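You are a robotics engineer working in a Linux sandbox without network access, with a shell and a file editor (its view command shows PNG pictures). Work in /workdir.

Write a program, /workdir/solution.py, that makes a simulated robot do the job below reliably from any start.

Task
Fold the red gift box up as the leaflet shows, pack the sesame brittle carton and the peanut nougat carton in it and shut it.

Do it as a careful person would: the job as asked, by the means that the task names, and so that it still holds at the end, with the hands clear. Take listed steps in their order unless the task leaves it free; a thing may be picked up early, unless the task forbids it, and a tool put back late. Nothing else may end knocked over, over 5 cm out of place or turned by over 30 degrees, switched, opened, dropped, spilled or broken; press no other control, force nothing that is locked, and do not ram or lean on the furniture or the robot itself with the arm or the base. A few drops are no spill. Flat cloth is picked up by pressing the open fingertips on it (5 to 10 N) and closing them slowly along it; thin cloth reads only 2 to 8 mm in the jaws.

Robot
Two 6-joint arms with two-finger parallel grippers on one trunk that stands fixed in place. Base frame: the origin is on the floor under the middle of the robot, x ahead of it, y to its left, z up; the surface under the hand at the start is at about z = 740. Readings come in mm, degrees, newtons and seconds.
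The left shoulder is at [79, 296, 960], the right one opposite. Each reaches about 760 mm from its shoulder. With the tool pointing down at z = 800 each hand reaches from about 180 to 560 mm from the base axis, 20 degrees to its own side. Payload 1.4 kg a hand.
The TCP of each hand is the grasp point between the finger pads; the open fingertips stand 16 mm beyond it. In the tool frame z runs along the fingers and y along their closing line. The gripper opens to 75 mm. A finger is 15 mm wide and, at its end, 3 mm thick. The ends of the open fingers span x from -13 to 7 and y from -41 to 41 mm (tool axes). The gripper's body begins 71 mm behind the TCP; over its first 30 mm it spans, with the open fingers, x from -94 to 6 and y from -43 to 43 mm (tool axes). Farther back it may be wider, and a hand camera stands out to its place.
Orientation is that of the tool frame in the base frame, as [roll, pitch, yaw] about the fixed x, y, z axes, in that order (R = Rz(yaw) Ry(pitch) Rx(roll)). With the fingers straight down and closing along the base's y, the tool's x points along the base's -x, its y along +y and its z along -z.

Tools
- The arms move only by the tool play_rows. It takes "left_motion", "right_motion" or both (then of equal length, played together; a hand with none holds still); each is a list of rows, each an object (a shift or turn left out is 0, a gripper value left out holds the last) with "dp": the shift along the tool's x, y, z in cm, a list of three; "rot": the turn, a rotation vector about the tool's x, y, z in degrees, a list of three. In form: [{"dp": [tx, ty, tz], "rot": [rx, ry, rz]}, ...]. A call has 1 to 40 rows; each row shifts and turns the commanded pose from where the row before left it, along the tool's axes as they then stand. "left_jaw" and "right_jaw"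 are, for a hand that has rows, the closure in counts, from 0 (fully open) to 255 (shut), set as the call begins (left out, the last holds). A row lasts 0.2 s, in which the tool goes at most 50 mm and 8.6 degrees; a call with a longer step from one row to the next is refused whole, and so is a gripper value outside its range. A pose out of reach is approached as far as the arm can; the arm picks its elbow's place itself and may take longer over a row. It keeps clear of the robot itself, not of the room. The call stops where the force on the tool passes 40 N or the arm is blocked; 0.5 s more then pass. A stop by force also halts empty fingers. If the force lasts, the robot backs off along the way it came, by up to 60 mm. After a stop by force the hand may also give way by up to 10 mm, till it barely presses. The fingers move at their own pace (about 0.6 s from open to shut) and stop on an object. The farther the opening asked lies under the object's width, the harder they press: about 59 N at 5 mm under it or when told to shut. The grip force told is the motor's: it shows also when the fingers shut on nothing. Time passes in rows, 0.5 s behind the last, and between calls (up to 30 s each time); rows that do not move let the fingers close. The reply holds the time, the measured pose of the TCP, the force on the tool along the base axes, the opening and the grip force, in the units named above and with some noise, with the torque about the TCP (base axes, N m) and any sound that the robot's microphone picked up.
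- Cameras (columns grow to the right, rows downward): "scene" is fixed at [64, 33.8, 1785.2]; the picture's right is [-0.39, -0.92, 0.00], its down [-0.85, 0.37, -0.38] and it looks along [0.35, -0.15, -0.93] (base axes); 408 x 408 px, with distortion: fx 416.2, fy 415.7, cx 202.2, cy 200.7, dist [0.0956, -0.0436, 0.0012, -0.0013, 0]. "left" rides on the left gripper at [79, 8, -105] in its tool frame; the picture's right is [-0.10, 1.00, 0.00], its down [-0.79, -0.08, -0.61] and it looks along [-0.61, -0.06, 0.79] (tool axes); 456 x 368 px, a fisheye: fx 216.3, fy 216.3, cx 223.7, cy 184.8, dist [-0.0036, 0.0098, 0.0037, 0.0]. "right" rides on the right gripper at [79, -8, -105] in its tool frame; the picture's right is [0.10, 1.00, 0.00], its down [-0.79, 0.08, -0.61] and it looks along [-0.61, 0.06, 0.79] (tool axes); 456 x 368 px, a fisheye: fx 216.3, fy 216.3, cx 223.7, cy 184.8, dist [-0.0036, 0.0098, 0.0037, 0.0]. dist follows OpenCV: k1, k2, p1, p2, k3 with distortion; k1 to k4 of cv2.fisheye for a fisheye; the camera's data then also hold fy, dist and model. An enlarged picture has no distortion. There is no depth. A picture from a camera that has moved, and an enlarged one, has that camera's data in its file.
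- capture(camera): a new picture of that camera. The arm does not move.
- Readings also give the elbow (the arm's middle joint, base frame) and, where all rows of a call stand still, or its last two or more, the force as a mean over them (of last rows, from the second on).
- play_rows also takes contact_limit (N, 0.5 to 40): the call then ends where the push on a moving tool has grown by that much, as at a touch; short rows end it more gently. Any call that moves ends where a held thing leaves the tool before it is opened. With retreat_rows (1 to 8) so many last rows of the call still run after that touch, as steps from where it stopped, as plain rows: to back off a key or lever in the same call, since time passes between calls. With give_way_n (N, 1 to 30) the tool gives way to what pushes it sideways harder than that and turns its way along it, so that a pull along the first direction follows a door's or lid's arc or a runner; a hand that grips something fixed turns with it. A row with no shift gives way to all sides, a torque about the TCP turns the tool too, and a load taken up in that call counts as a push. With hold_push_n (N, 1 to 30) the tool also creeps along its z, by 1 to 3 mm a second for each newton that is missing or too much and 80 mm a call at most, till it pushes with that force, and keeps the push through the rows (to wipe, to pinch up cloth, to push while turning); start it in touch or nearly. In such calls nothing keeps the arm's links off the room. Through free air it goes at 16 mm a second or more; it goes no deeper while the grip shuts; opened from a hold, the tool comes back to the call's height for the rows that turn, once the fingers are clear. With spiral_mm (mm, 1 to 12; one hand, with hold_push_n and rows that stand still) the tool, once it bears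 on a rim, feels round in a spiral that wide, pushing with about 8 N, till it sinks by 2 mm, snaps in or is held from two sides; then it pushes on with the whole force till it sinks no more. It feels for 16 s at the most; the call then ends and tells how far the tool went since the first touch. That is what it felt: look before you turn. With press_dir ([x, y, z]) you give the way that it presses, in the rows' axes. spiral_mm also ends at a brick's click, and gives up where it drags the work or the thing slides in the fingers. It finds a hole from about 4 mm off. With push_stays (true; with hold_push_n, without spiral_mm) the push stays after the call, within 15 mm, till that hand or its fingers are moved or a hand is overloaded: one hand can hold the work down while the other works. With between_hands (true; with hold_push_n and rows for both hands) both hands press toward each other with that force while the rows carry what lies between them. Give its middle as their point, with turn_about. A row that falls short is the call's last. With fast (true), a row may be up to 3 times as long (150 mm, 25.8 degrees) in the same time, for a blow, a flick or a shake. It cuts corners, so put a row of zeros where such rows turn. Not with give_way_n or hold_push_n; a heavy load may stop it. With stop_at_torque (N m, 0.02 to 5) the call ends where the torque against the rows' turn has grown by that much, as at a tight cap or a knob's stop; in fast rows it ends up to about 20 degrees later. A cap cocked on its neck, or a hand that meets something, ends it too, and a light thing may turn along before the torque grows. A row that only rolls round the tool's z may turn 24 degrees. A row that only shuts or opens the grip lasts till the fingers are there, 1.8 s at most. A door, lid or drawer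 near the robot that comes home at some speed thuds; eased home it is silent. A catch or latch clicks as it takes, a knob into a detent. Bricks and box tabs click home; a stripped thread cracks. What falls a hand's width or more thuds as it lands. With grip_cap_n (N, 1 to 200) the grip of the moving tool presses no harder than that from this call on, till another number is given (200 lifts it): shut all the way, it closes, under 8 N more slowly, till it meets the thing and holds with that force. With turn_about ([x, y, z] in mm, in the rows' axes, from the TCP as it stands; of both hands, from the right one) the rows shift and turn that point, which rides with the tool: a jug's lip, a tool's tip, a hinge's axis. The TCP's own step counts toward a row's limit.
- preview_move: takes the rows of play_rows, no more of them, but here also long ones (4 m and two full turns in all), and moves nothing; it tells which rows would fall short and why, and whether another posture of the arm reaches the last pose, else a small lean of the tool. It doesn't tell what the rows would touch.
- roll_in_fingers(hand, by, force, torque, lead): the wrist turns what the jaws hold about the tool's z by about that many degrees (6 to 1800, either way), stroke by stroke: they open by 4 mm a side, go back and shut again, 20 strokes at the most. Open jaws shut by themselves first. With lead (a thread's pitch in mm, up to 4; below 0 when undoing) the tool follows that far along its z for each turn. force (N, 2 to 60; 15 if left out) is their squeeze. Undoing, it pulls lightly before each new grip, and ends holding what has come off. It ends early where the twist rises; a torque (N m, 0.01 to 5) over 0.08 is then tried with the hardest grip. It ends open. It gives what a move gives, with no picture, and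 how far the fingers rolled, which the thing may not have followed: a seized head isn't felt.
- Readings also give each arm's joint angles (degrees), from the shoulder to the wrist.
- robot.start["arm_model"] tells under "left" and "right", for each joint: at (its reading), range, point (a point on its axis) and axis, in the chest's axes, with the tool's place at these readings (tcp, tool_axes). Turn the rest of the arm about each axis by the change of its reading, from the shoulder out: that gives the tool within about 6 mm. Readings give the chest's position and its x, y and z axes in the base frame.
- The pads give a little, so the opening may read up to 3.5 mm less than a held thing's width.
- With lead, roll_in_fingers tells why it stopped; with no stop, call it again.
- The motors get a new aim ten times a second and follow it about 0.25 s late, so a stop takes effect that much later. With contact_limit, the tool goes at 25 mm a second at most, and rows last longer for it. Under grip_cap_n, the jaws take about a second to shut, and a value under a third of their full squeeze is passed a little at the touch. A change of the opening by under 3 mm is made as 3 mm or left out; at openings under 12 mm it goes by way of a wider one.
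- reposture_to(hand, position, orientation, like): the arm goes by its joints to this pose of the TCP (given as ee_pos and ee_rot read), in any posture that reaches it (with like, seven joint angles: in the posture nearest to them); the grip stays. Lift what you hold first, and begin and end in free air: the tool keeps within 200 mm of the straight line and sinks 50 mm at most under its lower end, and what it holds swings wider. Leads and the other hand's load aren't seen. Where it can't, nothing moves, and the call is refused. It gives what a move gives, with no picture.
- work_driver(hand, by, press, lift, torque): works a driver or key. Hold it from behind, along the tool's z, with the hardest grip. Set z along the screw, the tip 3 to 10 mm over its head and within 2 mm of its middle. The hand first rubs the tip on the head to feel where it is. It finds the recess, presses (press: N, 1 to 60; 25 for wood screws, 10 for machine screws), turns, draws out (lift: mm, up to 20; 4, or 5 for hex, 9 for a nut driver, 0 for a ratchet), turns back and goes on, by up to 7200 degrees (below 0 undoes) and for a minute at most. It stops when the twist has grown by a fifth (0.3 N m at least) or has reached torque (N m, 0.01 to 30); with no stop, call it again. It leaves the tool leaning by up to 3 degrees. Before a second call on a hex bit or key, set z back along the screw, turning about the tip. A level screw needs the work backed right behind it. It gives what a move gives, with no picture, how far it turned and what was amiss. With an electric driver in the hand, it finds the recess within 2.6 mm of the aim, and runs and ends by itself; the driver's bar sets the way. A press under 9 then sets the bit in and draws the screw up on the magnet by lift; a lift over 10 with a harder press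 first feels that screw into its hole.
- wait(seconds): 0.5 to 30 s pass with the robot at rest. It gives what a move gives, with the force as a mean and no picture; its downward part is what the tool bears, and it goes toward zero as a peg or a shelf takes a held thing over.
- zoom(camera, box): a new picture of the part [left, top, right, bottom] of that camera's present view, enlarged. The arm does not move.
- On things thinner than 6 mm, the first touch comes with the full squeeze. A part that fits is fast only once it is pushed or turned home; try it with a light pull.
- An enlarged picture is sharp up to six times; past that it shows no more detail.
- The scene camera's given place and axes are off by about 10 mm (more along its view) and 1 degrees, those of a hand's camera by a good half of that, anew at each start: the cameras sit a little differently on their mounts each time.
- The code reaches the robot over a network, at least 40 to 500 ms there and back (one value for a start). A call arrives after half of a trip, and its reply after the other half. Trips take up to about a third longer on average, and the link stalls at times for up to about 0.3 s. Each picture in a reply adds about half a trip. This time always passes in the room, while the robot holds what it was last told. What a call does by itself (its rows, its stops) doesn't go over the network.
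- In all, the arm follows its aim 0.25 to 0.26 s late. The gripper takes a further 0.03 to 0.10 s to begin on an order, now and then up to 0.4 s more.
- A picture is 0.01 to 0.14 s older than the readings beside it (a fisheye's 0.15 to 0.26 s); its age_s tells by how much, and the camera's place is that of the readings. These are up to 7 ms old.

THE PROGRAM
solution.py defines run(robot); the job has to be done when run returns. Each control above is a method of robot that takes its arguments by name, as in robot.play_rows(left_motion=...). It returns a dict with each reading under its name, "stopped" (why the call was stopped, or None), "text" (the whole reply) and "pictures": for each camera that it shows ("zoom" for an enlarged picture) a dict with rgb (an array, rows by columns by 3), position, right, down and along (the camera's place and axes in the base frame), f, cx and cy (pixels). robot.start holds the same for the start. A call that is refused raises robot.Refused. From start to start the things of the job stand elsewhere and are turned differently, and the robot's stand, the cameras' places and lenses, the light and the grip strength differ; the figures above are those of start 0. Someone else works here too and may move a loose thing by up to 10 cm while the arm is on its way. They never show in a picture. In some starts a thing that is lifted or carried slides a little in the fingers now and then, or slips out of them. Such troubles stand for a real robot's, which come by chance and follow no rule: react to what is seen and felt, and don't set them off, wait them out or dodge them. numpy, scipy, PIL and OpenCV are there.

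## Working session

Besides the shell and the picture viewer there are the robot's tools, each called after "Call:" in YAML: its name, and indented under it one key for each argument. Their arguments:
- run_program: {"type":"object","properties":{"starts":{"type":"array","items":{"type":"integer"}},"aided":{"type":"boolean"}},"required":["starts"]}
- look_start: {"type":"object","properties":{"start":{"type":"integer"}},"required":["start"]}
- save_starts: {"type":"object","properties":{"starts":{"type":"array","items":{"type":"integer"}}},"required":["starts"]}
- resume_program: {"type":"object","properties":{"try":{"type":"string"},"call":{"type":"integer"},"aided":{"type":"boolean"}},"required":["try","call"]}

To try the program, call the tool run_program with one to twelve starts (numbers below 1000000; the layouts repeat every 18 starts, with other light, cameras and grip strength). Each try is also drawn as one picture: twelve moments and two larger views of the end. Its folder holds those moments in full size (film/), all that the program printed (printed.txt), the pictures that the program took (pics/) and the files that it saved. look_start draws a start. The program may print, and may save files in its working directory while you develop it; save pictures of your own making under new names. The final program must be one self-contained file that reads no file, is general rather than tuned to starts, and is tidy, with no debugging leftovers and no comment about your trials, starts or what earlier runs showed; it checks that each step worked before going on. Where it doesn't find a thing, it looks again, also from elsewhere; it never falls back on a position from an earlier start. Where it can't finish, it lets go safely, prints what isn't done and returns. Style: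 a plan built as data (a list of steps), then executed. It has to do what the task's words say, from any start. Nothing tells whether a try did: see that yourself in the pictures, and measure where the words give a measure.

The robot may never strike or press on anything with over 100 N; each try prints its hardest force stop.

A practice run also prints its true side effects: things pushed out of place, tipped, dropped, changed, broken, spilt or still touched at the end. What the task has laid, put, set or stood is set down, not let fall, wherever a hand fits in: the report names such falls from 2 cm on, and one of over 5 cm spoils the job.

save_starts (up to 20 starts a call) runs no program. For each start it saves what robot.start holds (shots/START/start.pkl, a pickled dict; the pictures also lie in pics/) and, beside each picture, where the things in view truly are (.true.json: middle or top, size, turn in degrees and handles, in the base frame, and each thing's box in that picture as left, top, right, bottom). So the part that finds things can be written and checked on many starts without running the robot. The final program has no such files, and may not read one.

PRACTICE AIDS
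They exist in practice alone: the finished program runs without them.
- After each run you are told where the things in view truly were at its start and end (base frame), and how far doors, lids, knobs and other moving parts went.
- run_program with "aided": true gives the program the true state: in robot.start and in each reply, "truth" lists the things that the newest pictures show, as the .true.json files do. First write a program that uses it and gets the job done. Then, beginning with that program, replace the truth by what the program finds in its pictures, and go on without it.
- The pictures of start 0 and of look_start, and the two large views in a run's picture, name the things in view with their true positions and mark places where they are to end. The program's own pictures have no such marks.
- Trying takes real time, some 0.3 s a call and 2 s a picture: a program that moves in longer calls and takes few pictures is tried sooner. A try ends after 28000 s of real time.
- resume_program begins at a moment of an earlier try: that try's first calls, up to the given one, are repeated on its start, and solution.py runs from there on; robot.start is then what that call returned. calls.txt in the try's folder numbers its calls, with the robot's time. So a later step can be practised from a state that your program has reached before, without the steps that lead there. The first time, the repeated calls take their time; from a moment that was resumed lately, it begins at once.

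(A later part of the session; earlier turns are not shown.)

Call:
run_program:
  starts: [1,2,3,5,7,8,10,13]
  aided: true

```text
start 1: the program ran to its end; ended at 788 s after 376 calls; force stops 0; side effects: none; picture: runs/072_start1/film.png
truly, at the start (base frame, mm): red gift box middle [292.0, -57.0, 741.0], turned -81.0 degrees; sesame brittle carton middle [280.0, 253.0, 749.0], turned -171.0 degrees; red gift box inside top [296.0, -56.0, 742.0], turned -81.0 degrees; peanut nougat carton middle [453.0, 182.0, 749.0], turned -118.0 degrees; green round plug middle [392.0, 368.0, 746.0], turned -90.0 degrees; red gift box front wall middle [211.0, -70.0, 741.0], turned to 0.0 degrees (shut 90.0, open 0.0); red gift box left inner wall middle [265.0, 110.0, 741.0], turned to 0.0 degrees (shut 90.0, open 0.0); red gift box left back ear middle [356.0, 54.0, 741.0], turned to 0.0 degrees (shut 90.0, open 0.0); red gift box left lid wing middle [440.0, 60.0, 741.0], turned to 0.0 degrees (shut 90.0, open 0.0); red gift box right outer wall middle [309.0, -163.0, 741.0], turned to -0.0 degrees (shut 90.0, open 0.0); red gift box right front ear middle [228.0, -168.0, 741.0], turned to -0.0 degrees (shut 90.0, open 0.0); red gift box back wall middle [373.0, -44.0, 741.0], turned to -0.0 degrees (shut 90.0, open 0.0); green flat plug middle [391.0, 412.0, 745.0], turned -90.0 degrees; red gift box left wall top middle [270.0, 80.0, 741.0], turned to 0.0 degrees (shut 90.0, open 0.0); red gift box left outer wall middle [275.0, 49.0, 741.0], turned to -0.0 degrees (shut 90.0, open 0.0); red gift box left front ear middle [196.0, 28.0, 741.0], turned to -0.0 degrees (shut 90.0, open 0.0)
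truly, at the end (base frame, mm): red gift box middle [269.0, 14.0, 741.0], turned -108.0 degrees; sesame brittle carton middle [278.0, 304.0, 749.0], turned 180.0 degrees; red gift box inside top [272.0, 13.0, 742.0], turned -108.0 degrees; peanut nougat carton middle [525.0, 265.0, 749.0], turned 0.0 degrees; red gift box left inner wall middle [320.0, 176.0, 742.0], turned to 0.3 degrees (shut 90.0, open 0.0); red gift box left front ear middle [232.0, 130.0, 762.0], turned to 0.5 degrees (shut 90.0, open 0.0); red gift box left wall top middle [311.0, 146.0, 741.0], turned to 0.2 degrees (shut 90.0, open 0.0); red gift box left outer wall middle [301.0, 117.0, 741.0], turned to 0.2 degrees (shut 90.0, open 0.0); red gift box right inner wall middle [217.0, -147.0, 742.0], turned to 0.4 degrees (shut 90.0, open 0.0); red gift box right wall top middle [226.0, -118.0, 742.0], turned to 0.5 degrees (shut 90.0, open 0.0); green lead middle [272.0, 390.0, 742.0]; red gift box left back ear middle [376.0, 84.0, 744.0], turned to 1.3 degrees (shut 90.0, open 0.0); red gift box right front ear middle [175.0, -59.0, 765.0], turned to 12.5 degrees (shut 90.0, open 0.0); green round plug middle [392.0, 368.0, 746.0], turned -90.0 degrees; red gift box right outer wall middle [236.0, -88.0, 741.0], turned to 0.6 degrees (shut 90.0, open 0.0); red gift box left lid wing middle [423.0, 61.0, 795.0], turned to 0.1 degrees (shut 90.0, open 0.0)
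truly, parts that move: red gift box front wall turns from 90 (shut) to 0 (open) degrees: 0 at the start, 0 to 55.1 on the way, 51 at the end; red gift box left inner wall turns from 90 (shut) to 0 (open) degrees: 0 at the start, -0.1 to 4.9 on the way, 0.3 at the end; red gift box left back ear turns from 90 (shut) to 0 (open) degrees: 0 at the start, 0 to 7 on the way, 1.3 at the end; red gift box left lid wing turns from 90 (shut) to 0 (open) degrees: 0 at the start, 0 to 0.1 on the way, 0.1 at the end; red gift box right outer wall turns from 90 (shut) to 0 (open) degrees: -0 at the start, -12.1 to 0.6 on the way, 0.6 at the end; red gift box right front ear turns from 90 (shut) to 0 (open) degrees: -0 at the start, -0 to 12.5 on the way, 12.5 at the end; red gift box back wall turns from 90 (shut) to 0 (open) degrees: -0 at the start, -0.1 to 21.7 on the way, 4.4 at the end; red gift box left wall top turns from 90 (shut) to 0 (open) degrees: 0 at the start, -0.6 to 8.1 on the way, 0.2 at the end
FAILED step 4 t=788 real=727 again 2 | again 3 | again 3 | again 3 | raise the back wall: a move fell short (out of reach) | raise the back wall: a move fell short (out of reach) | raise the back wall: a move fell short (out of reach) | raise the back wall: a move fell short (out of reach)

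start 2: the program ran to its end; ended at 191 s after 125 calls; force stops 0; side effects: none; picture: runs/072_start2/film.png
truly, at the start (base frame, mm): red gift box middle [433.0, -195.0, 741.0], turned -114.0 degrees; sesame brittle carton middle [371.0, 37.0, 749.0], turned -6.0 degrees; red gift box inside top [436.0, -197.0, 742.0], turned -114.0 degrees; peanut nougat carton middle [554.0, 164.0, 749.0], turned 149.0 degrees; red gift box right front ear middle [319.0, -253.0, 741.0], turned to -0.0 degrees (shut 90.0, open 0.0); red gift box front wall middle [358.0, -162.0, 741.0], turned to 0.0 degrees (shut 90.0, open 0.0); red gift box right outer wall middle [389.0, -294.0, 741.0], turned to -0.0 degrees (shut 90.0, open 0.0); red gift box right wall top middle [376.0, -322.0, 741.0], turned to 0.0 degrees (shut 90.0, open 0.0); red gift box right inner wall middle [364.0, -351.0, 741.0], turned to 0.0 degrees (shut 90.0, open 0.0); purple lead middle [422.0, 400.0, 742.0]; red gift box right back ear middle [466.0, -319.0, 741.0], turned to 0.0 degrees (shut 90.0, open 0.0); red gift box left front ear middle [399.0, -72.0, 741.0], turned to -0.0 degrees (shut 90.0, open 0.0); red gift box back wall middle [508.0, -229.0, 741.0], turned to -0.0 degrees (shut 90.0, open 0.0); green lead middle [422.0, 290.0, 742.0]; red gift box left outer wall middle [476.0, -97.0, 741.0], turned to -0.0 degrees (shut 90.0, open 0.0); red gift box left wall top middle [489.0, -69.0, 741.0], turned to 0.0 degrees (shut 90.0, open 0.0)
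truly, at the end (base frame, mm): red gift box middle [385.0, -8.0, 741.0], turned -125.0 degrees; sesame brittle carton middle [352.0, 442.0, 751.0], turned 31.0 degrees; red gift box inside top [389.0, -11.0, 742.0], turned -125.0 degrees; peanut nougat carton middle [567.0, 178.0, 749.0], turned 150.0 degrees; red gift box left front ear middle [375.0, 119.0, 741.0], turned to -0.0 degrees (shut 90.0, open 0.0); red gift box right inner wall middle [289.0, -148.0, 741.0], turned to 0.1 degrees (shut 90.0, open 0.0); red gift box right wall top middle [306.0, -122.0, 741.0], turned to 0.2 degrees (shut 90.0, open 0.0); red gift box right outer wall middle [324.0, -97.0, 741.0], turned to 0.0 degrees (shut 90.0, open 0.0); red gift box right back ear middle [395.0, -136.0, 741.0], turned to 0.1 degrees (shut 90.0, open 0.0); red gift box left wall top middle [464.0, 106.0, 741.0], turned to 0.2 degrees (shut 90.0, open 0.0); red gift box left outer wall middle [446.0, 80.0, 741.0], turned to 0.0 degrees (shut 90.0, open 0.0); red gift box left inner wall middle [482.0, 131.0, 741.0], turned to 0.1 degrees (shut 90.0, open 0.0); red gift box right front ear middle [262.0, -44.0, 741.0], turned to 0.0 degrees (shut 90.0, open 0.0); red gift box front wall middle [318.0, 38.0, 741.0], turned to 0.0 degrees (shut 90.0, open 0.0); green lead middle [422.0, 290.0, 742.0]; red gift box right lid wing middle [469.0, -178.0, 741.0], turned to 0.1 degrees (shut 90.0, open 0.0)
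truly, parts that move: red gift box right front ear turns from 90 (shut) to 0 (open) degrees: -0 at the start, -0 to -0 on the way, 0 at the end; red gift box front wall turns from 90 (shut) to 0 (open) degrees: 0 at the start, 0 to 0.1 on the way, 0 at the end; red gift box right outer wall turns from 90 (shut) to 0 (open) degrees: -0 at the start, -0 to -0 on the way, 0 at the end; red gift box right wall top turns from 90 (shut) to 0 (open) degrees: 0 at the start, 0 to 0.2 on the way, 0.2 at the end; red gift box right inner wall turns from 90 (shut) to 0 (open) degrees: 0 at the start, 0 to 0.1 on the way, 0.1 at the end; red gift box right back ear turns from 90 (shut) to 0 (open) degrees: 0 at the start, 0 to 0.1 on the way, 0.1 at the end; red gift box left front ear turns from 90 (shut) to 0 (open) degrees: -0 at the start, -0 to -0 on the way, -0 at the end; red gift box back wall turns from 90 (shut) to 0 (open) degrees: -0 at the start, -0 to 0.1 on the way, -0 at the end
FAILED step 1 t=191 real=238 learn how the arms stand: there is no room for the peanut nougat carton | learn how the arms stand: there is no room for the peanut nougat carton | learn how the arms stand: there is no room for the peanut nougat carton | learn how the arms stand: there is no room for the peanut nougat carton

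start 3: the program ran to its end; ended at 1215 s after 592 calls; force stops 0; side effects: none; picture: runs/072_start3/film.png
truly, at the start (base frame, mm): red gift box middle [336.0, -95.0, 741.0], turned -116.0 degrees; sesame brittle carton middle [476.0, 72.0, 750.0], turned -6.0 degrees; red gift box inside top [339.0, -97.0, 742.0], turned -116.0 degrees; peanut nougat carton middle [455.0, 179.0, 749.0], turned 102.0 degrees; red gift box left inner wall middle [410.0, 57.0, 741.0], turned to -0.0 degrees (shut 90.0, open 0.0); red gift box left wall top middle [396.0, 30.0, 741.0], turned to -0.0 degrees (shut 90.0, open 0.0); green round plug middle [392.0, 368.0, 746.0], turned -90.0 degrees; red gift box left front ear middle [306.0, 30.0, 741.0], turned to -0.0 degrees (shut 90.0, open 0.0); red gift box left outer wall middle [383.0, 1.0, 741.0], turned to 0.0 degrees (shut 90.0, open 0.0); red gift box right outer wall middle [289.0, -192.0, 741.0], turned to -0.0 degrees (shut 90.0, open 0.0); red gift box right wall top middle [275.0, -220.0, 741.0], turned to -0.0 degrees (shut 90.0, open 0.0); red gift box right front ear middle [219.0, -149.0, 741.0], turned to -0.0 degrees (shut 90.0, open 0.0); red gift box front wall middle [262.0, -59.0, 741.0], turned to -0.0 degrees (shut 90.0, open 0.0); red gift box right back ear middle [365.0, -220.0, 741.0], turned to 0.0 degrees (shut 90.0, open 0.0); green flat plug middle [391.0, 412.0, 745.0], turned -90.0 degrees; red gift box back wall middle [410.0, -131.0, 741.0], turned to 0.0 degrees (shut 90.0, open 0.0)
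truly, at the end (base frame, mm): red gift box middle [363.0, 5.0, 741.0], turned -84.0 degrees; sesame brittle carton middle [394.0, 8.0, 751.0], turned -84.0 degrees; red gift box left wall top middle [355.0, 81.0, 799.0], turned to 87.6 degrees (shut 90.0, open 0.0); red gift box right wall top middle [370.0, -71.0, 799.0], turned to 87.5 degrees (shut 90.0, open 0.0); red gift box left front ear middle [325.0, 78.0, 769.0], turned to 89.5 degrees (shut 90.0, open 0.0); red gift box left lid wing middle [355.0, 75.0, 777.0], turned to 88.9 degrees (shut 90.0, open 0.0); red gift box left outer wall middle [355.0, 83.0, 770.0], turned to 89.5 degrees (shut 90.0, open 0.0); red gift box left inner wall middle [355.0, 78.0, 771.0], turned to 91.7 degrees (shut 90.0, open 0.0); red gift box right lid wing middle [368.0, -65.0, 777.0], turned to 88.9 degrees (shut 90.0, open 0.0); red gift box right outer wall middle [370.0, -73.0, 770.0], turned to 89.5 degrees (shut 90.0, open 0.0); red gift box left back ear middle [385.0, 84.0, 768.0], turned to 89.5 degrees (shut 90.0, open 0.0); red gift box lid middle [363.0, 5.0, 798.0], turned to 89.6 degrees (shut 90.0, open 0.0); red gift box front wall middle [309.0, 0.0, 770.0], turned to 89.3 degrees (shut 90.0, open 0.0); green round plug middle [392.0, 368.0, 746.0], turned -90.0 degrees; green lead middle [272.0, 390.0, 742.0]; green flat plug middle [391.0, 412.0, 745.0], turned -90.0 degrees
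truly, parts that move: red gift box left inner wall turns from 90 (shut) to 0 (open) degrees: -0 at the start, -0.4 to 108.3 on the way, 91.7 at the end; red gift box left wall top turns from 90 (shut) to 0 (open) degrees: -0 at the start, -0.5 to 103.7 on the way, 87.6 at the end; red gift box left front ear turns from 90 (shut) to 0 (open) degrees: -0 at the start, -7.3 to 159.6 on the way, 89.5 at the end; red gift box left outer wall turns from 90 (shut) to 0 (open) degrees: 0 at the start, -0.2 to 90.5 on the way, 89.5 at the end; red gift box right outer wall turns from 90 (shut) to 0 (open) degrees: -0 at the start, -1.6 to 90.5 on the way, 89.5 at the end; red gift box right wall top turns from 90 (shut) to 0 (open) degrees: -0 at the start, -0.3 to 100.8 on the way, 87.5 at the end; red gift box right front ear turns from 90 (shut) to 0 (open) degrees: -0 at the start, -7.4 to 160.2 on the way, 89.5 at the end; red gift box front wall turns from 90 (shut) to 0 (open) degrees: -0 at the start, -0 to 144.6 on the way, 89.3 at the end
OK step 19 t=1214 real=1404 again 2 | again 2 | again 3

start 5: the program ran to its end; ended at 1307 s after 726 calls; force stops 2, the hardest at 40 N; side effects: none; picture: runs/072_start5/film.png
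truly, at the start (base frame, mm): red gift box middle [349.0, -107.0, 741.0], turned -79.0 degrees; sesame brittle carton middle [383.0, 131.0, 750.0], turned -133.0 degrees; red gift box inside top [353.0, -106.0, 742.0], turned -79.0 degrees; peanut nougat carton middle [559.0, 123.0, 749.0], turned 86.0 degrees; red gift box right outer wall middle [371.0, -212.0, 741.0], turned to -0.0 degrees (shut 90.0, open 0.0); red gift box right wall top middle [377.0, -243.0, 741.0], turned to -0.0 degrees (shut 90.0, open 0.0); red gift box right front ear middle [290.0, -220.0, 741.0], turned to -0.0 degrees (shut 90.0, open 0.0); purple lead middle [372.0, 450.0, 742.0]; red gift box right inner wall middle [383.0, -273.0, 741.0], turned to -0.0 degrees (shut 90.0, open 0.0); red gift box front wall middle [269.0, -123.0, 741.0], turned to -0.0 degrees (shut 90.0, open 0.0); red gift box right back ear middle [448.0, -188.0, 741.0], turned to 0.0 degrees (shut 90.0, open 0.0); red gift box back wall middle [430.0, -90.0, 741.0], turned to 0.0 degrees (shut 90.0, open 0.0); purple flat plug middle [491.0, 472.0, 745.0], turned -90.0 degrees; purple round plug middle [492.0, 428.0, 746.0], turned -90.0 degrees; green lead middle [372.0, 340.0, 742.0]; red gift box right lid wing middle [529.0, -164.0, 741.0], turned to 0.0 degrees (shut 90.0, open 0.0)
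truly, at the end (base frame, mm): red gift box middle [373.0, 6.0, 741.0], turned -79.0 degrees; sesame brittle carton middle [402.0, 9.0, 751.0], turned 100.0 degrees; red gift box inside top [377.0, 7.0, 742.0], turned -79.0 degrees; peanut nougat carton middle [362.0, 4.0, 751.0], turned 100.0 degrees; red gift box right lid wing middle [381.0, -64.0, 802.0], turned to 88.3 degrees (shut 90.0, open 0.0); red gift box right wall top middle [387.0, -69.0, 799.0], turned to 88.1 degrees (shut 90.0, open 0.0); red gift box left lid wing middle [354.0, 74.0, 802.0], turned to 88.3 degrees (shut 90.0, open 0.0); red gift box left wall top middle [358.0, 81.0, 799.0], turned to 87.5 degrees (shut 90.0, open 0.0); red gift box right outer wall middle [388.0, -71.0, 770.0], turned to 89.5 degrees (shut 90.0, open 0.0); red gift box left outer wall middle [358.0, 83.0, 770.0], turned to 89.5 degrees (shut 90.0, open 0.0); red gift box right inner wall middle [387.0, -66.0, 771.0], turned to 91.2 degrees (shut 90.0, open 0.0); red gift box left inner wall middle [359.0, 78.0, 771.0], turned to 91.8 degrees (shut 90.0, open 0.0); red gift box tuck flap middle [307.0, -7.0, 834.0], turned to 44.3 degrees (shut 90.0, open 0.0); red gift box left back ear middle [387.0, 87.0, 768.0], turned to 89.5 degrees (shut 90.0, open 0.0); red gift box lid middle [377.0, 7.0, 821.0], turned to 63.9 degrees (shut 90.0, open 0.0); red gift box front wall middle [321.0, -4.0, 770.0], turned to 91.1 degrees (shut 90.0, open 0.0)
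truly, parts that move: red gift box right outer wall turns from 90 (shut) to 0 (open) degrees: -0 at the start, -2.7 to 90.5 on the way, 89.5 at the end; red gift box right wall top turns from 90 (shut) to 0 (open) degrees: -0 at the start, -0.3 to 103.7 on the way, 88.1 at the end; red gift box right front ear turns from 90 (shut) to 0 (open) degrees: -0 at the start, -5.3 to 160.3 on the way, 89.5 at the end; red gift box right inner wall turns from 90 (shut) to 0 (open) degrees: -0 at the start, -0 to 104.1 on the way, 91.2 at the end; red gift box front wall turns from 90 (shut) to 0 (open) degrees: -0 at the start, -0 to 142.5 on the way, 91.1 at the end; red gift box right back ear turns from 90 (shut) to 0 (open) degrees: 0 at the start, -45.2 to 163 on the way, 89.5 at the end; red gift box back wall turns from 90 (shut) to 0 (open) degrees: 0 at the start, -0.2 to 91.3 on the way, 91.3 at the end; red gift box right lid wing turns from 90 (shut) to 0 (open) degrees: 0 at the start, 0 to 108.4 on the way, 88.3 at the end
FAILED step 19 t=1307 real=1525 again 2 | again 3 | raise the back wall: a move fell short (stopped in row 5 (left hand): the force on the tool passed its limit a | raise the back wall: the left hand cannot reach [581. 172. 854. 150. -19.  13.] | raise the front wall: a move fell short (stopped in row 12 (right hand): the force on the tool passed its limi | again 5 | again 19 | shut the lid: the peanut nougat carton is not where it was | shut the lid: the peanut nougat carton was not found

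start 7: the program ran to its end; ended at 734 s after 353 calls; force stops 0; side effects: none; picture: runs/072_start7/film.png
truly, at the start (base frame, mm): red gift box middle [437.0, -29.0, 741.0], turned 131.0 degrees; sesame brittle carton middle [384.0, 239.0, 749.0], turned -18.0 degrees; red gift box inside top [434.0, -32.0, 742.0], turned 131.0 degrees; peanut nougat carton middle [538.0, 170.0, 749.0], turned 22.0 degrees; red gift box lid middle [312.0, -136.0, 741.0], turned to -0.0 degrees (shut 90.0, open 0.0); red gift box back wall middle [374.0, -83.0, 741.0], turned to -0.0 degrees (shut 90.0, open 0.0); red gift box right lid wing middle [252.0, -67.0, 741.0], turned to 0.0 degrees (shut 90.0, open 0.0); red gift box right back ear middle [311.0, -6.0, 741.0], turned to 0.0 degrees (shut 90.0, open 0.0); red gift box right inner wall middle [326.0, 100.0, 741.0], turned to 0.0 degrees (shut 90.0, open 0.0); red gift box right wall top middle [346.0, 76.0, 741.0], turned to 0.0 degrees (shut 90.0, open 0.0); red gift box tuck flap middle [253.0, -186.0, 741.0], turned to -0.0 degrees (shut 90.0, open 0.0); red gift box left lid wing middle [371.0, -206.0, 741.0], turned to 0.0 degrees (shut 90.0, open 0.0); red gift box right front ear middle [433.0, 99.0, 741.0], turned to -0.0 degrees (shut 90.0, open 0.0); red gift box left back ear middle [440.0, -157.0, 741.0], turned to 0.0 degrees (shut 90.0, open 0.0); red gift box right outer wall middle [367.0, 53.0, 741.0], turned to -0.0 degrees (shut 90.0, open 0.0); red gift box left outer wall middle [507.0, -111.0, 741.0], turned to -0.0 degrees (shut 90.0, open 0.0)
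truly, at the end (base frame, mm): red gift box middle [395.0, 22.0, 741.0], turned -99.0 degrees; sesame brittle carton middle [389.0, 311.0, 749.0], turned 1.0 degrees; red gift box inside top [399.0, 22.0, 742.0], turned -99.0 degrees; peanut nougat carton middle [589.0, 231.0, 749.0], turned -29.0 degrees; red gift box left front ear middle [332.0, 133.0, 751.0], turned to 0.8 degrees (shut 90.0, open 0.0); red gift box right inner wall middle [369.0, -145.0, 741.0], turned to 0.0 degrees (shut 90.0, open 0.0); red gift box right wall top middle [373.0, -115.0, 741.0], turned to 0.2 degrees (shut 90.0, open 0.0); red gift box left wall top middle [417.0, 159.0, 741.0], turned to -0.0 degrees (shut 90.0, open 0.0); red gift box left outer wall middle [412.0, 128.0, 741.0], turned to -0.1 degrees (shut 90.0, open 0.0); red gift box left inner wall middle [421.0, 190.0, 741.0], turned to 0.4 degrees (shut 90.0, open 0.0); red gift box right outer wall middle [378.0, -84.0, 741.0], turned to -0.1 degrees (shut 90.0, open 0.0); red gift box right front ear middle [301.0, -64.0, 751.0], turned to 0.1 degrees (shut 90.0, open 0.0); red gift box front wall middle [316.0, 35.0, 751.0], turned to 20.5 degrees (shut 90.0, open 0.0); red gift box right back ear middle [460.0, -88.0, 741.0], turned to 0.2 degrees (shut 90.0, open 0.0); red gift box left back ear middle [490.0, 108.0, 742.0], turned to 1.9 degrees (shut 90.0, open 0.0); red gift box right lid wing middle [526.0, -91.0, 782.0], turned to 2.7 degrees (shut 90.0, open 0.0)
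truly, parts that move: red gift box lid turns from 90 (shut) to 0 (open) degrees: -0 at the start, -0 to 113.1 on the way, 48.8 at the end; red gift box back wall turns from 90 (shut) to 0 (open) degrees: -0 at the start, -6.5 to 2.5 on the way, -1.1 at the end; red gift box right lid wing turns from 90 (shut) to 0 (open) degrees: 0 at the start, -5.4 to 44.1 on the way, 2.7 at the end; red gift box right back ear turns from 90 (shut) to 0 (open) degrees: 0 at the start, 0 to 0.3 on the way, 0.2 at the end; red gift box right inner wall turns from 90 (shut) to 0 (open) degrees: 0 at the start, 0 to 0.1 on the way, 0 at the end; red gift box right wall top turns from 90 (shut) to 0 (open) degrees: 0 at the start, 0 to 0.2 on the way, 0.2 at the end; red gift box tuck flap turns from 90 (shut) to 0 (open) degrees: -0 at the start, -0 to 0.3 on the way, 0.3 at the end; red gift box left lid wing turns from 90 (shut) to 0 (open) degrees: 0 at the start, -2 to 0.2 on the way, -1.5 at the end
FAILED step 4 t=733 real=716 again 2 | again 3 | raise the back wall: the box does not look as it should | again 4 | raise the back wall: the box does not look as it should | again 4 | raise the back wall: the box does not look as it should

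start 8: the program ran to its end; ended at 210 s after 135 calls; force stops 0; side effects: none; picture: runs/072_start8/film.png
truly, at the start (base frame, mm): red gift box middle [258.0, -35.0, 741.0], turned -94.0 degrees; sesame brittle carton middle [262.0, 158.0, 751.0], turned -119.0 degrees; red gift box inside top [262.0, -35.0, 742.0], turned -94.0 degrees; peanut nougat carton middle [420.0, 107.0, 749.0], turned -178.0 degrees; red gift box back wall middle [340.0, -41.0, 741.0], turned to -0.0 degrees (shut 90.0, open 0.0); red gift box right outer wall middle [250.0, -142.0, 741.0], turned to -0.0 degrees (shut 90.0, open 0.0); red gift box front wall middle [176.0, -29.0, 741.0], turned to 0.0 degrees (shut 90.0, open 0.0); green round plug middle [392.0, 318.0, 746.0], turned -90.0 degrees; red gift box right back ear middle [331.0, -140.0, 741.0], turned to 0.0 degrees (shut 90.0, open 0.0); red gift box right wall top middle [248.0, -173.0, 741.0], turned to -0.0 degrees (shut 90.0, open 0.0); red gift box right front ear middle [170.0, -128.0, 741.0], turned to -0.0 degrees (shut 90.0, open 0.0); red gift box left inner wall middle [270.0, 134.0, 741.0], turned to -0.0 degrees (shut 90.0, open 0.0); red gift box left outer wall middle [266.0, 72.0, 741.0], turned to -0.0 degrees (shut 90.0, open 0.0); red gift box left back ear middle [346.0, 58.0, 741.0], turned to 0.0 degrees (shut 90.0, open 0.0); red gift box left wall top middle [268.0, 104.0, 741.0], turned to -0.0 degrees (shut 90.0, open 0.0); green flat plug middle [391.0, 362.0, 745.0], turned -90.0 degrees
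truly, at the end (base frame, mm): red gift box middle [257.0, -35.0, 741.0], turned -94.0 degrees; sesame brittle carton middle [283.0, 235.0, 749.0], turned 32.0 degrees; red gift box inside top [261.0, -35.0, 742.0], turned -94.0 degrees; peanut nougat carton middle [592.0, 211.0, 749.0], turned 120.0 degrees; red gift box left inner wall middle [270.0, 135.0, 741.0], turned to 0.0 degrees (shut 90.0, open 0.0); red gift box left wall top middle [267.0, 104.0, 741.0], turned to -0.0 degrees (shut 90.0, open 0.0); red gift box right inner wall middle [245.0, -204.0, 741.0], turned to -0.0 degrees (shut 90.0, open 0.0); red gift box right wall top middle [247.0, -173.0, 741.0], turned to -0.0 degrees (shut 90.0, open 0.0); red gift box left outer wall middle [265.0, 73.0, 741.0], turned to 0.0 degrees (shut 90.0, open 0.0); red gift box right outer wall middle [250.0, -142.0, 741.0], turned to -0.0 degrees (shut 90.0, open 0.0); red gift box left front ear middle [184.0, 70.0, 741.0], turned to -0.0 degrees (shut 90.0, open 0.0); red gift box right front ear middle [170.0, -128.0, 741.0], turned to 0.0 degrees (shut 90.0, open 0.0); red gift box right back ear middle [331.0, -139.0, 741.0], turned to 0.0 degrees (shut 90.0, open 0.0); red gift box left back ear middle [345.0, 59.0, 741.0], turned to -0.0 degrees (shut 90.0, open 0.0); red gift box front wall middle [175.0, -29.0, 741.0], turned to 0.0 degrees (shut 90.0, open 0.0); red gift box back wall middle [340.0, -40.0, 741.0], turned to -0.0 degrees (shut 90.0, open 0.0)
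truly, parts that move: red gift box back wall turns from 90 (shut) to 0 (open) degrees: -0 at the start, -0 to -0 on the way, -0 at the end; red gift box right outer wall turns from 90 (shut) to 0 (open) degrees: -0 at the start, -0 to -0 on the way, -0 at the end; red gift box front wall turns from 90 (shut) to 0 (open) degrees: 0 at the start, 0 to 0 on the way, 0 at the end; red gift box right back ear turns from 90 (shut) to 0 (open) degrees: 0 at the start, 0 to 0 on the way, 0 at the end; red gift box right wall top turns from 90 (shut) to 0 (open) degrees: -0 at the start, -0 to -0 on the way, -0 at the end; red gift box right front ear turns from 90 (shut) to 0 (open) degrees: -0 at the start, -0 to -0 on the way, 0 at the end; red gift box left inner wall turns from 90 (shut) to 0 (open) degrees: -0 at the start, -0 to -0 on the way, 0 at the end; red gift box left outer wall turns from 90 (shut) to 0 (open) degrees: -0 at the start, -0 to -0 on the way, 0 at the end
FAILED step 1 t=210 real=200 learn how the arms stand: a move fell short (out of reach) | learn how the arms stand: a move fell short (out of reach) | learn how the arms stand: a move fell short (out of reach) | learn how the arms stand: a move fell short (out of reach)

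start 10: the program ran to its end; ended at 597 s after 353 calls; force stops 0; side effects: none; picture: runs/072_start10/film.png
truly, at the start (base frame, mm): red gift box middle [435.0, -26.0, 741.0], turned 158.0 degrees; sesame brittle carton middle [254.0, 164.0, 749.0], turned -81.0 degrees; red gift box inside top [433.0, -30.0, 742.0], turned 158.0 degrees; peanut nougat carton middle [499.0, 225.0, 749.0], turned 158.0 degrees; red gift box right back ear middle [312.0, -63.0, 741.0], turned to 0.0 degrees (shut 90.0, open 0.0); red gift box right lid wing middle [287.0, -144.0, 741.0], turned to 0.0 degrees (shut 90.0, open 0.0); red gift box back wall middle [404.0, -102.0, 741.0], turned to -0.0 degrees (shut 90.0, open 0.0); red gift box right outer wall middle [336.0, 15.0, 741.0], turned to -0.0 degrees (shut 90.0, open 0.0); red gift box right wall top middle [307.0, 27.0, 741.0], turned to 0.0 degrees (shut 90.0, open 0.0); red gift box lid middle [373.0, -177.0, 741.0], turned to -0.0 degrees (shut 90.0, open 0.0); red gift box right inner wall middle [278.0, 39.0, 741.0], turned to 0.0 degrees (shut 90.0, open 0.0); red gift box right front ear middle [374.0, 87.0, 741.0], turned to -0.0 degrees (shut 90.0, open 0.0); purple lead middle [322.0, 500.0, 742.0]; red gift box tuck flap middle [343.0, -250.0, 741.0], turned to -0.0 degrees (shut 90.0, open 0.0); red gift box left back ear middle [496.0, -138.0, 741.0], turned to 0.0 degrees (shut 90.0, open 0.0); red gift box front wall middle [466.0, 50.0, 741.0], turned to 0.0 degrees (shut 90.0, open 0.0)
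truly, at the end (base frame, mm): red gift box middle [379.0, 1.0, 741.0], turned -91.0 degrees; sesame brittle carton middle [242.0, 168.0, 749.0], turned -120.0 degrees; red gift box inside top [383.0, 1.0, 742.0], turned -91.0 degrees; peanut nougat carton middle [455.0, 289.0, 749.0], turned -151.0 degrees; red gift box left inner wall middle [381.0, 170.0, 741.0], turned to 0.2 degrees (shut 90.0, open 0.0); red gift box left wall top middle [381.0, 139.0, 741.0], turned to 0.3 degrees (shut 90.0, open 0.0); red gift box right inner wall middle [378.0, -169.0, 741.0], turned to 0.1 degrees (shut 90.0, open 0.0); red gift box right wall top middle [378.0, -138.0, 741.0], turned to 0.3 degrees (shut 90.0, open 0.0); red gift box left front ear middle [300.0, 101.0, 746.0], turned to 0.3 degrees (shut 90.0, open 0.0); red gift box right front ear middle [298.0, -98.0, 746.0], turned to 0.1 degrees (shut 90.0, open 0.0); red gift box left outer wall middle [380.0, 108.0, 741.0], turned to 0.0 degrees (shut 90.0, open 0.0); red gift box right outer wall middle [378.0, -107.0, 741.0], turned to -0.0 degrees (shut 90.0, open 0.0); red gift box left back ear middle [461.0, 99.0, 741.0], turned to 0.3 degrees (shut 90.0, open 0.0); red gift box right back ear middle [459.0, -99.0, 741.0], turned to 0.4 degrees (shut 90.0, open 0.0); red gift box front wall middle [298.0, 1.0, 746.0], turned to 10.5 degrees (shut 90.0, open 0.0); red gift box back wall middle [462.0, 0.0, 741.0], turned to -0.0 degrees (shut 90.0, open 0.0)
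truly, parts that move: red gift box right back ear turns from 90 (shut) to 0 (open) degrees: 0 at the start, 0 to 0.4 on the way, 0.4 at the end; red gift box right lid wing turns from 90 (shut) to 0 (open) degrees: 0 at the start, 0 to 40.6 on the way, 14.6 at the end; red gift box back wall turns from 90 (shut) to 0 (open) degrees: -0 at the start, -0.2 to -0 on the way, -0 at the end; red gift box right outer wall turns from 90 (shut) to 0 (open) degrees: -0 at the start, -0 to 0.1 on the way, -0 at the end; red gift box right wall top turns from 90 (shut) to 0 (open) degrees: 0 at the start, -0.1 to 0.3 on the way, 0.3 at the end; red gift box lid turns from 90 (shut) to 0 (open) degrees: -0 at the start, -0 to 0.1 on the way, 0.1 at the end; red gift box right inner wall turns from 90 (shut) to 0 (open) degrees: 0 at the start, 0 to 0.1 on the way, 0.1 at the end; red gift box right front ear turns from 90 (shut) to 0 (open) degrees: -0 at the start, -0 to 0.1 on the way, 0.1 at the end
FAILED step 4 t=597 real=577 again 2 | again 2 | again 2 | again 3 | raise the back wall: a move fell short (out of reach) | raise the back wall: a move fell short (out of reach) | raise the back wall: a move fell short (out of reach) | raise the back wall: a move fell short (out of reach)

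start 13: the program ran to its end; ended at 1456 s after 730 calls; force stops 0; side effects: none; picture: runs/072_start13/film.png
truly, at the start (base frame, mm): red gift box middle [319.0, -81.0, 741.0], turned -74.0 degrees; sesame brittle carton middle [369.0, 101.0, 750.0], turned 148.0 degrees; red gift box inside top [323.0, -80.0, 742.0], turned -74.0 degrees; peanut nougat carton middle [555.0, 172.0, 749.0], turned 89.0 degrees; red gift box right outer wall middle [349.0, -185.0, 741.0], turned to -0.0 degrees (shut 90.0, open 0.0); red gift box right wall top middle [357.0, -215.0, 741.0], turned to -0.0 degrees (shut 90.0, open 0.0); red gift box right back ear middle [424.0, -155.0, 741.0], turned to 0.0 degrees (shut 90.0, open 0.0); red gift box right inner wall middle [366.0, -244.0, 741.0], turned to -0.0 degrees (shut 90.0, open 0.0); red gift box right front ear middle [269.0, -199.0, 741.0], turned to -0.0 degrees (shut 90.0, open 0.0); red gift box back wall middle [398.0, -59.0, 741.0], turned to 0.0 degrees (shut 90.0, open 0.0); red gift box front wall middle [240.0, -104.0, 741.0], turned to -0.0 degrees (shut 90.0, open 0.0); red gift box right lid wing middle [503.0, -124.0, 741.0], turned to 0.0 degrees (shut 90.0, open 0.0); red gift box lid middle [476.0, -36.0, 741.0], turned to -0.0 degrees (shut 90.0, open 0.0); purple lead middle [322.0, 450.0, 742.0]; red gift box left outer wall middle [289.0, 22.0, 741.0], turned to -0.0 degrees (shut 90.0, open 0.0); red gift box left back ear middle [369.0, 36.0, 741.0], turned to 0.0 degrees (shut 90.0, open 0.0)
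truly, at the end (base frame, mm): red gift box middle [352.0, -4.0, 741.0], turned -90.0 degrees; sesame brittle carton middle [382.0, -9.0, 751.0], turned 90.0 degrees; red gift box inside top [356.0, -4.0, 742.0], turned -90.0 degrees; red gift box left wall top middle [353.0, 72.0, 799.0], turned to 87.7 degrees (shut 90.0, open 0.0); red gift box right wall top middle [352.0, -81.0, 799.0], turned to 87.7 degrees (shut 90.0, open 0.0); red gift box left front ear middle [322.0, 72.0, 769.0], turned to 89.5 degrees (shut 90.0, open 0.0); red gift box left lid wing middle [352.0, 66.0, 775.0], turned to 89.0 degrees (shut 90.0, open 0.0); red gift box left outer wall middle [353.0, 74.0, 770.0], turned to 89.5 degrees (shut 90.0, open 0.0); red gift box right outer wall middle [352.0, -83.0, 770.0], turned to 89.5 degrees (shut 90.0, open 0.0); red gift box left inner wall middle [353.0, 69.0, 771.0], turned to 91.6 degrees (shut 90.0, open 0.0); red gift box right inner wall middle [352.0, -78.0, 771.0], turned to 91.6 degrees (shut 90.0, open 0.0); red gift box left back ear middle [382.0, 72.0, 768.0], turned to 89.5 degrees (shut 90.0, open 0.0); red gift box lid middle [352.0, -4.0, 797.0], turned to 91.0 degrees (shut 90.0, open 0.0); red gift box front wall middle [298.0, -4.0, 770.0], turned to 89.2 degrees (shut 90.0, open 0.0); red gift box back wall middle [405.0, -5.0, 770.0], turned to 91.2 degrees (shut 90.0, open 0.0); green lead middle [322.0, 340.0, 742.0]
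truly, parts that move: red gift box right outer wall turns from 90 (shut) to 0 (open) degrees: -0 at the start, -0.1 to 90.5 on the way, 89.5 at the end; red gift box right wall top turns from 90 (shut) to 0 (open) degrees: -0 at the start, -0.2 to 103.7 on the way, 87.7 at the end; red gift box right back ear turns from 90 (shut) to 0 (open) degrees: 0 at the start, -36.4 to 163.7 on the way, 89.5 at the end; red gift box right inner wall turns from 90 (shut) to 0 (open) degrees: -0 at the start, -0 to 109.6 on the way, 91.6 at the end; red gift box right front ear turns from 90 (shut) to 0 (open) degrees: -0 at the start, -8.8 to 162.7 on the way, 89.5 at the end; red gift box back wall turns from 90 (shut) to 0 (open) degrees: 0 at the start, -0.4 to 92.1 on the way, 91.2 at the end; red gift box front wall turns from 90 (shut) to 0 (open) degrees: -0 at the start, -0 to 145.3 on the way, 89.2 at the end; red gift box right lid wing turns from 90 (shut) to 0 (open) degrees: 0 at the start, 0 to 108.1 on the way, 89 at the end
OK step 19 t=1455 real=1558 again 2 | again 3 | again 3 | again 3 | again 5 | roll the left inner wall in: the right fingers missed the card | again 12
```

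```bash
cd /workdir; ls; wc -l src/*; cat lg.sh
```

```text
build.py
dev
lg.sh
mont.py
pics
rect.py
runs
shots
show_truth.py
solution.py
src
src_v1
src_v2
start0
sub.py
   62 src/a_head.py
  130 src/b_blank.py
  149 src/c_view.py
   89 src/d_arm.py
  140 src/e_belief.py
  223 src/f_rig.py
  155 src/g_find.py
  161 src/h_pose.py
  364 src/i_bench.py
  317 src/j_job.py
   65 src/y_plan.py
    8 src/z_run.py
 1863 total
#!/bin/bash
# lg.sh RUN from-step [to-step]
f=runs/$1/log.txt
awk -v a=$2 -v b=${3:-$2} '$3=="STEP"{s=$4} s>=a&&s<=b' $f | sed -E 's/^ *([0-9]+) +[0-9]+ +/\1 /; s/<[a-z_]+:[0-9]+//; s/mv //; s/\[ +/[/g; s/  +/ /g; s/np.float64//g; s/array//g; s/\(the readings are from.*//; s/; the commanded pose.*//' | cut -c1-${W:-170}
```

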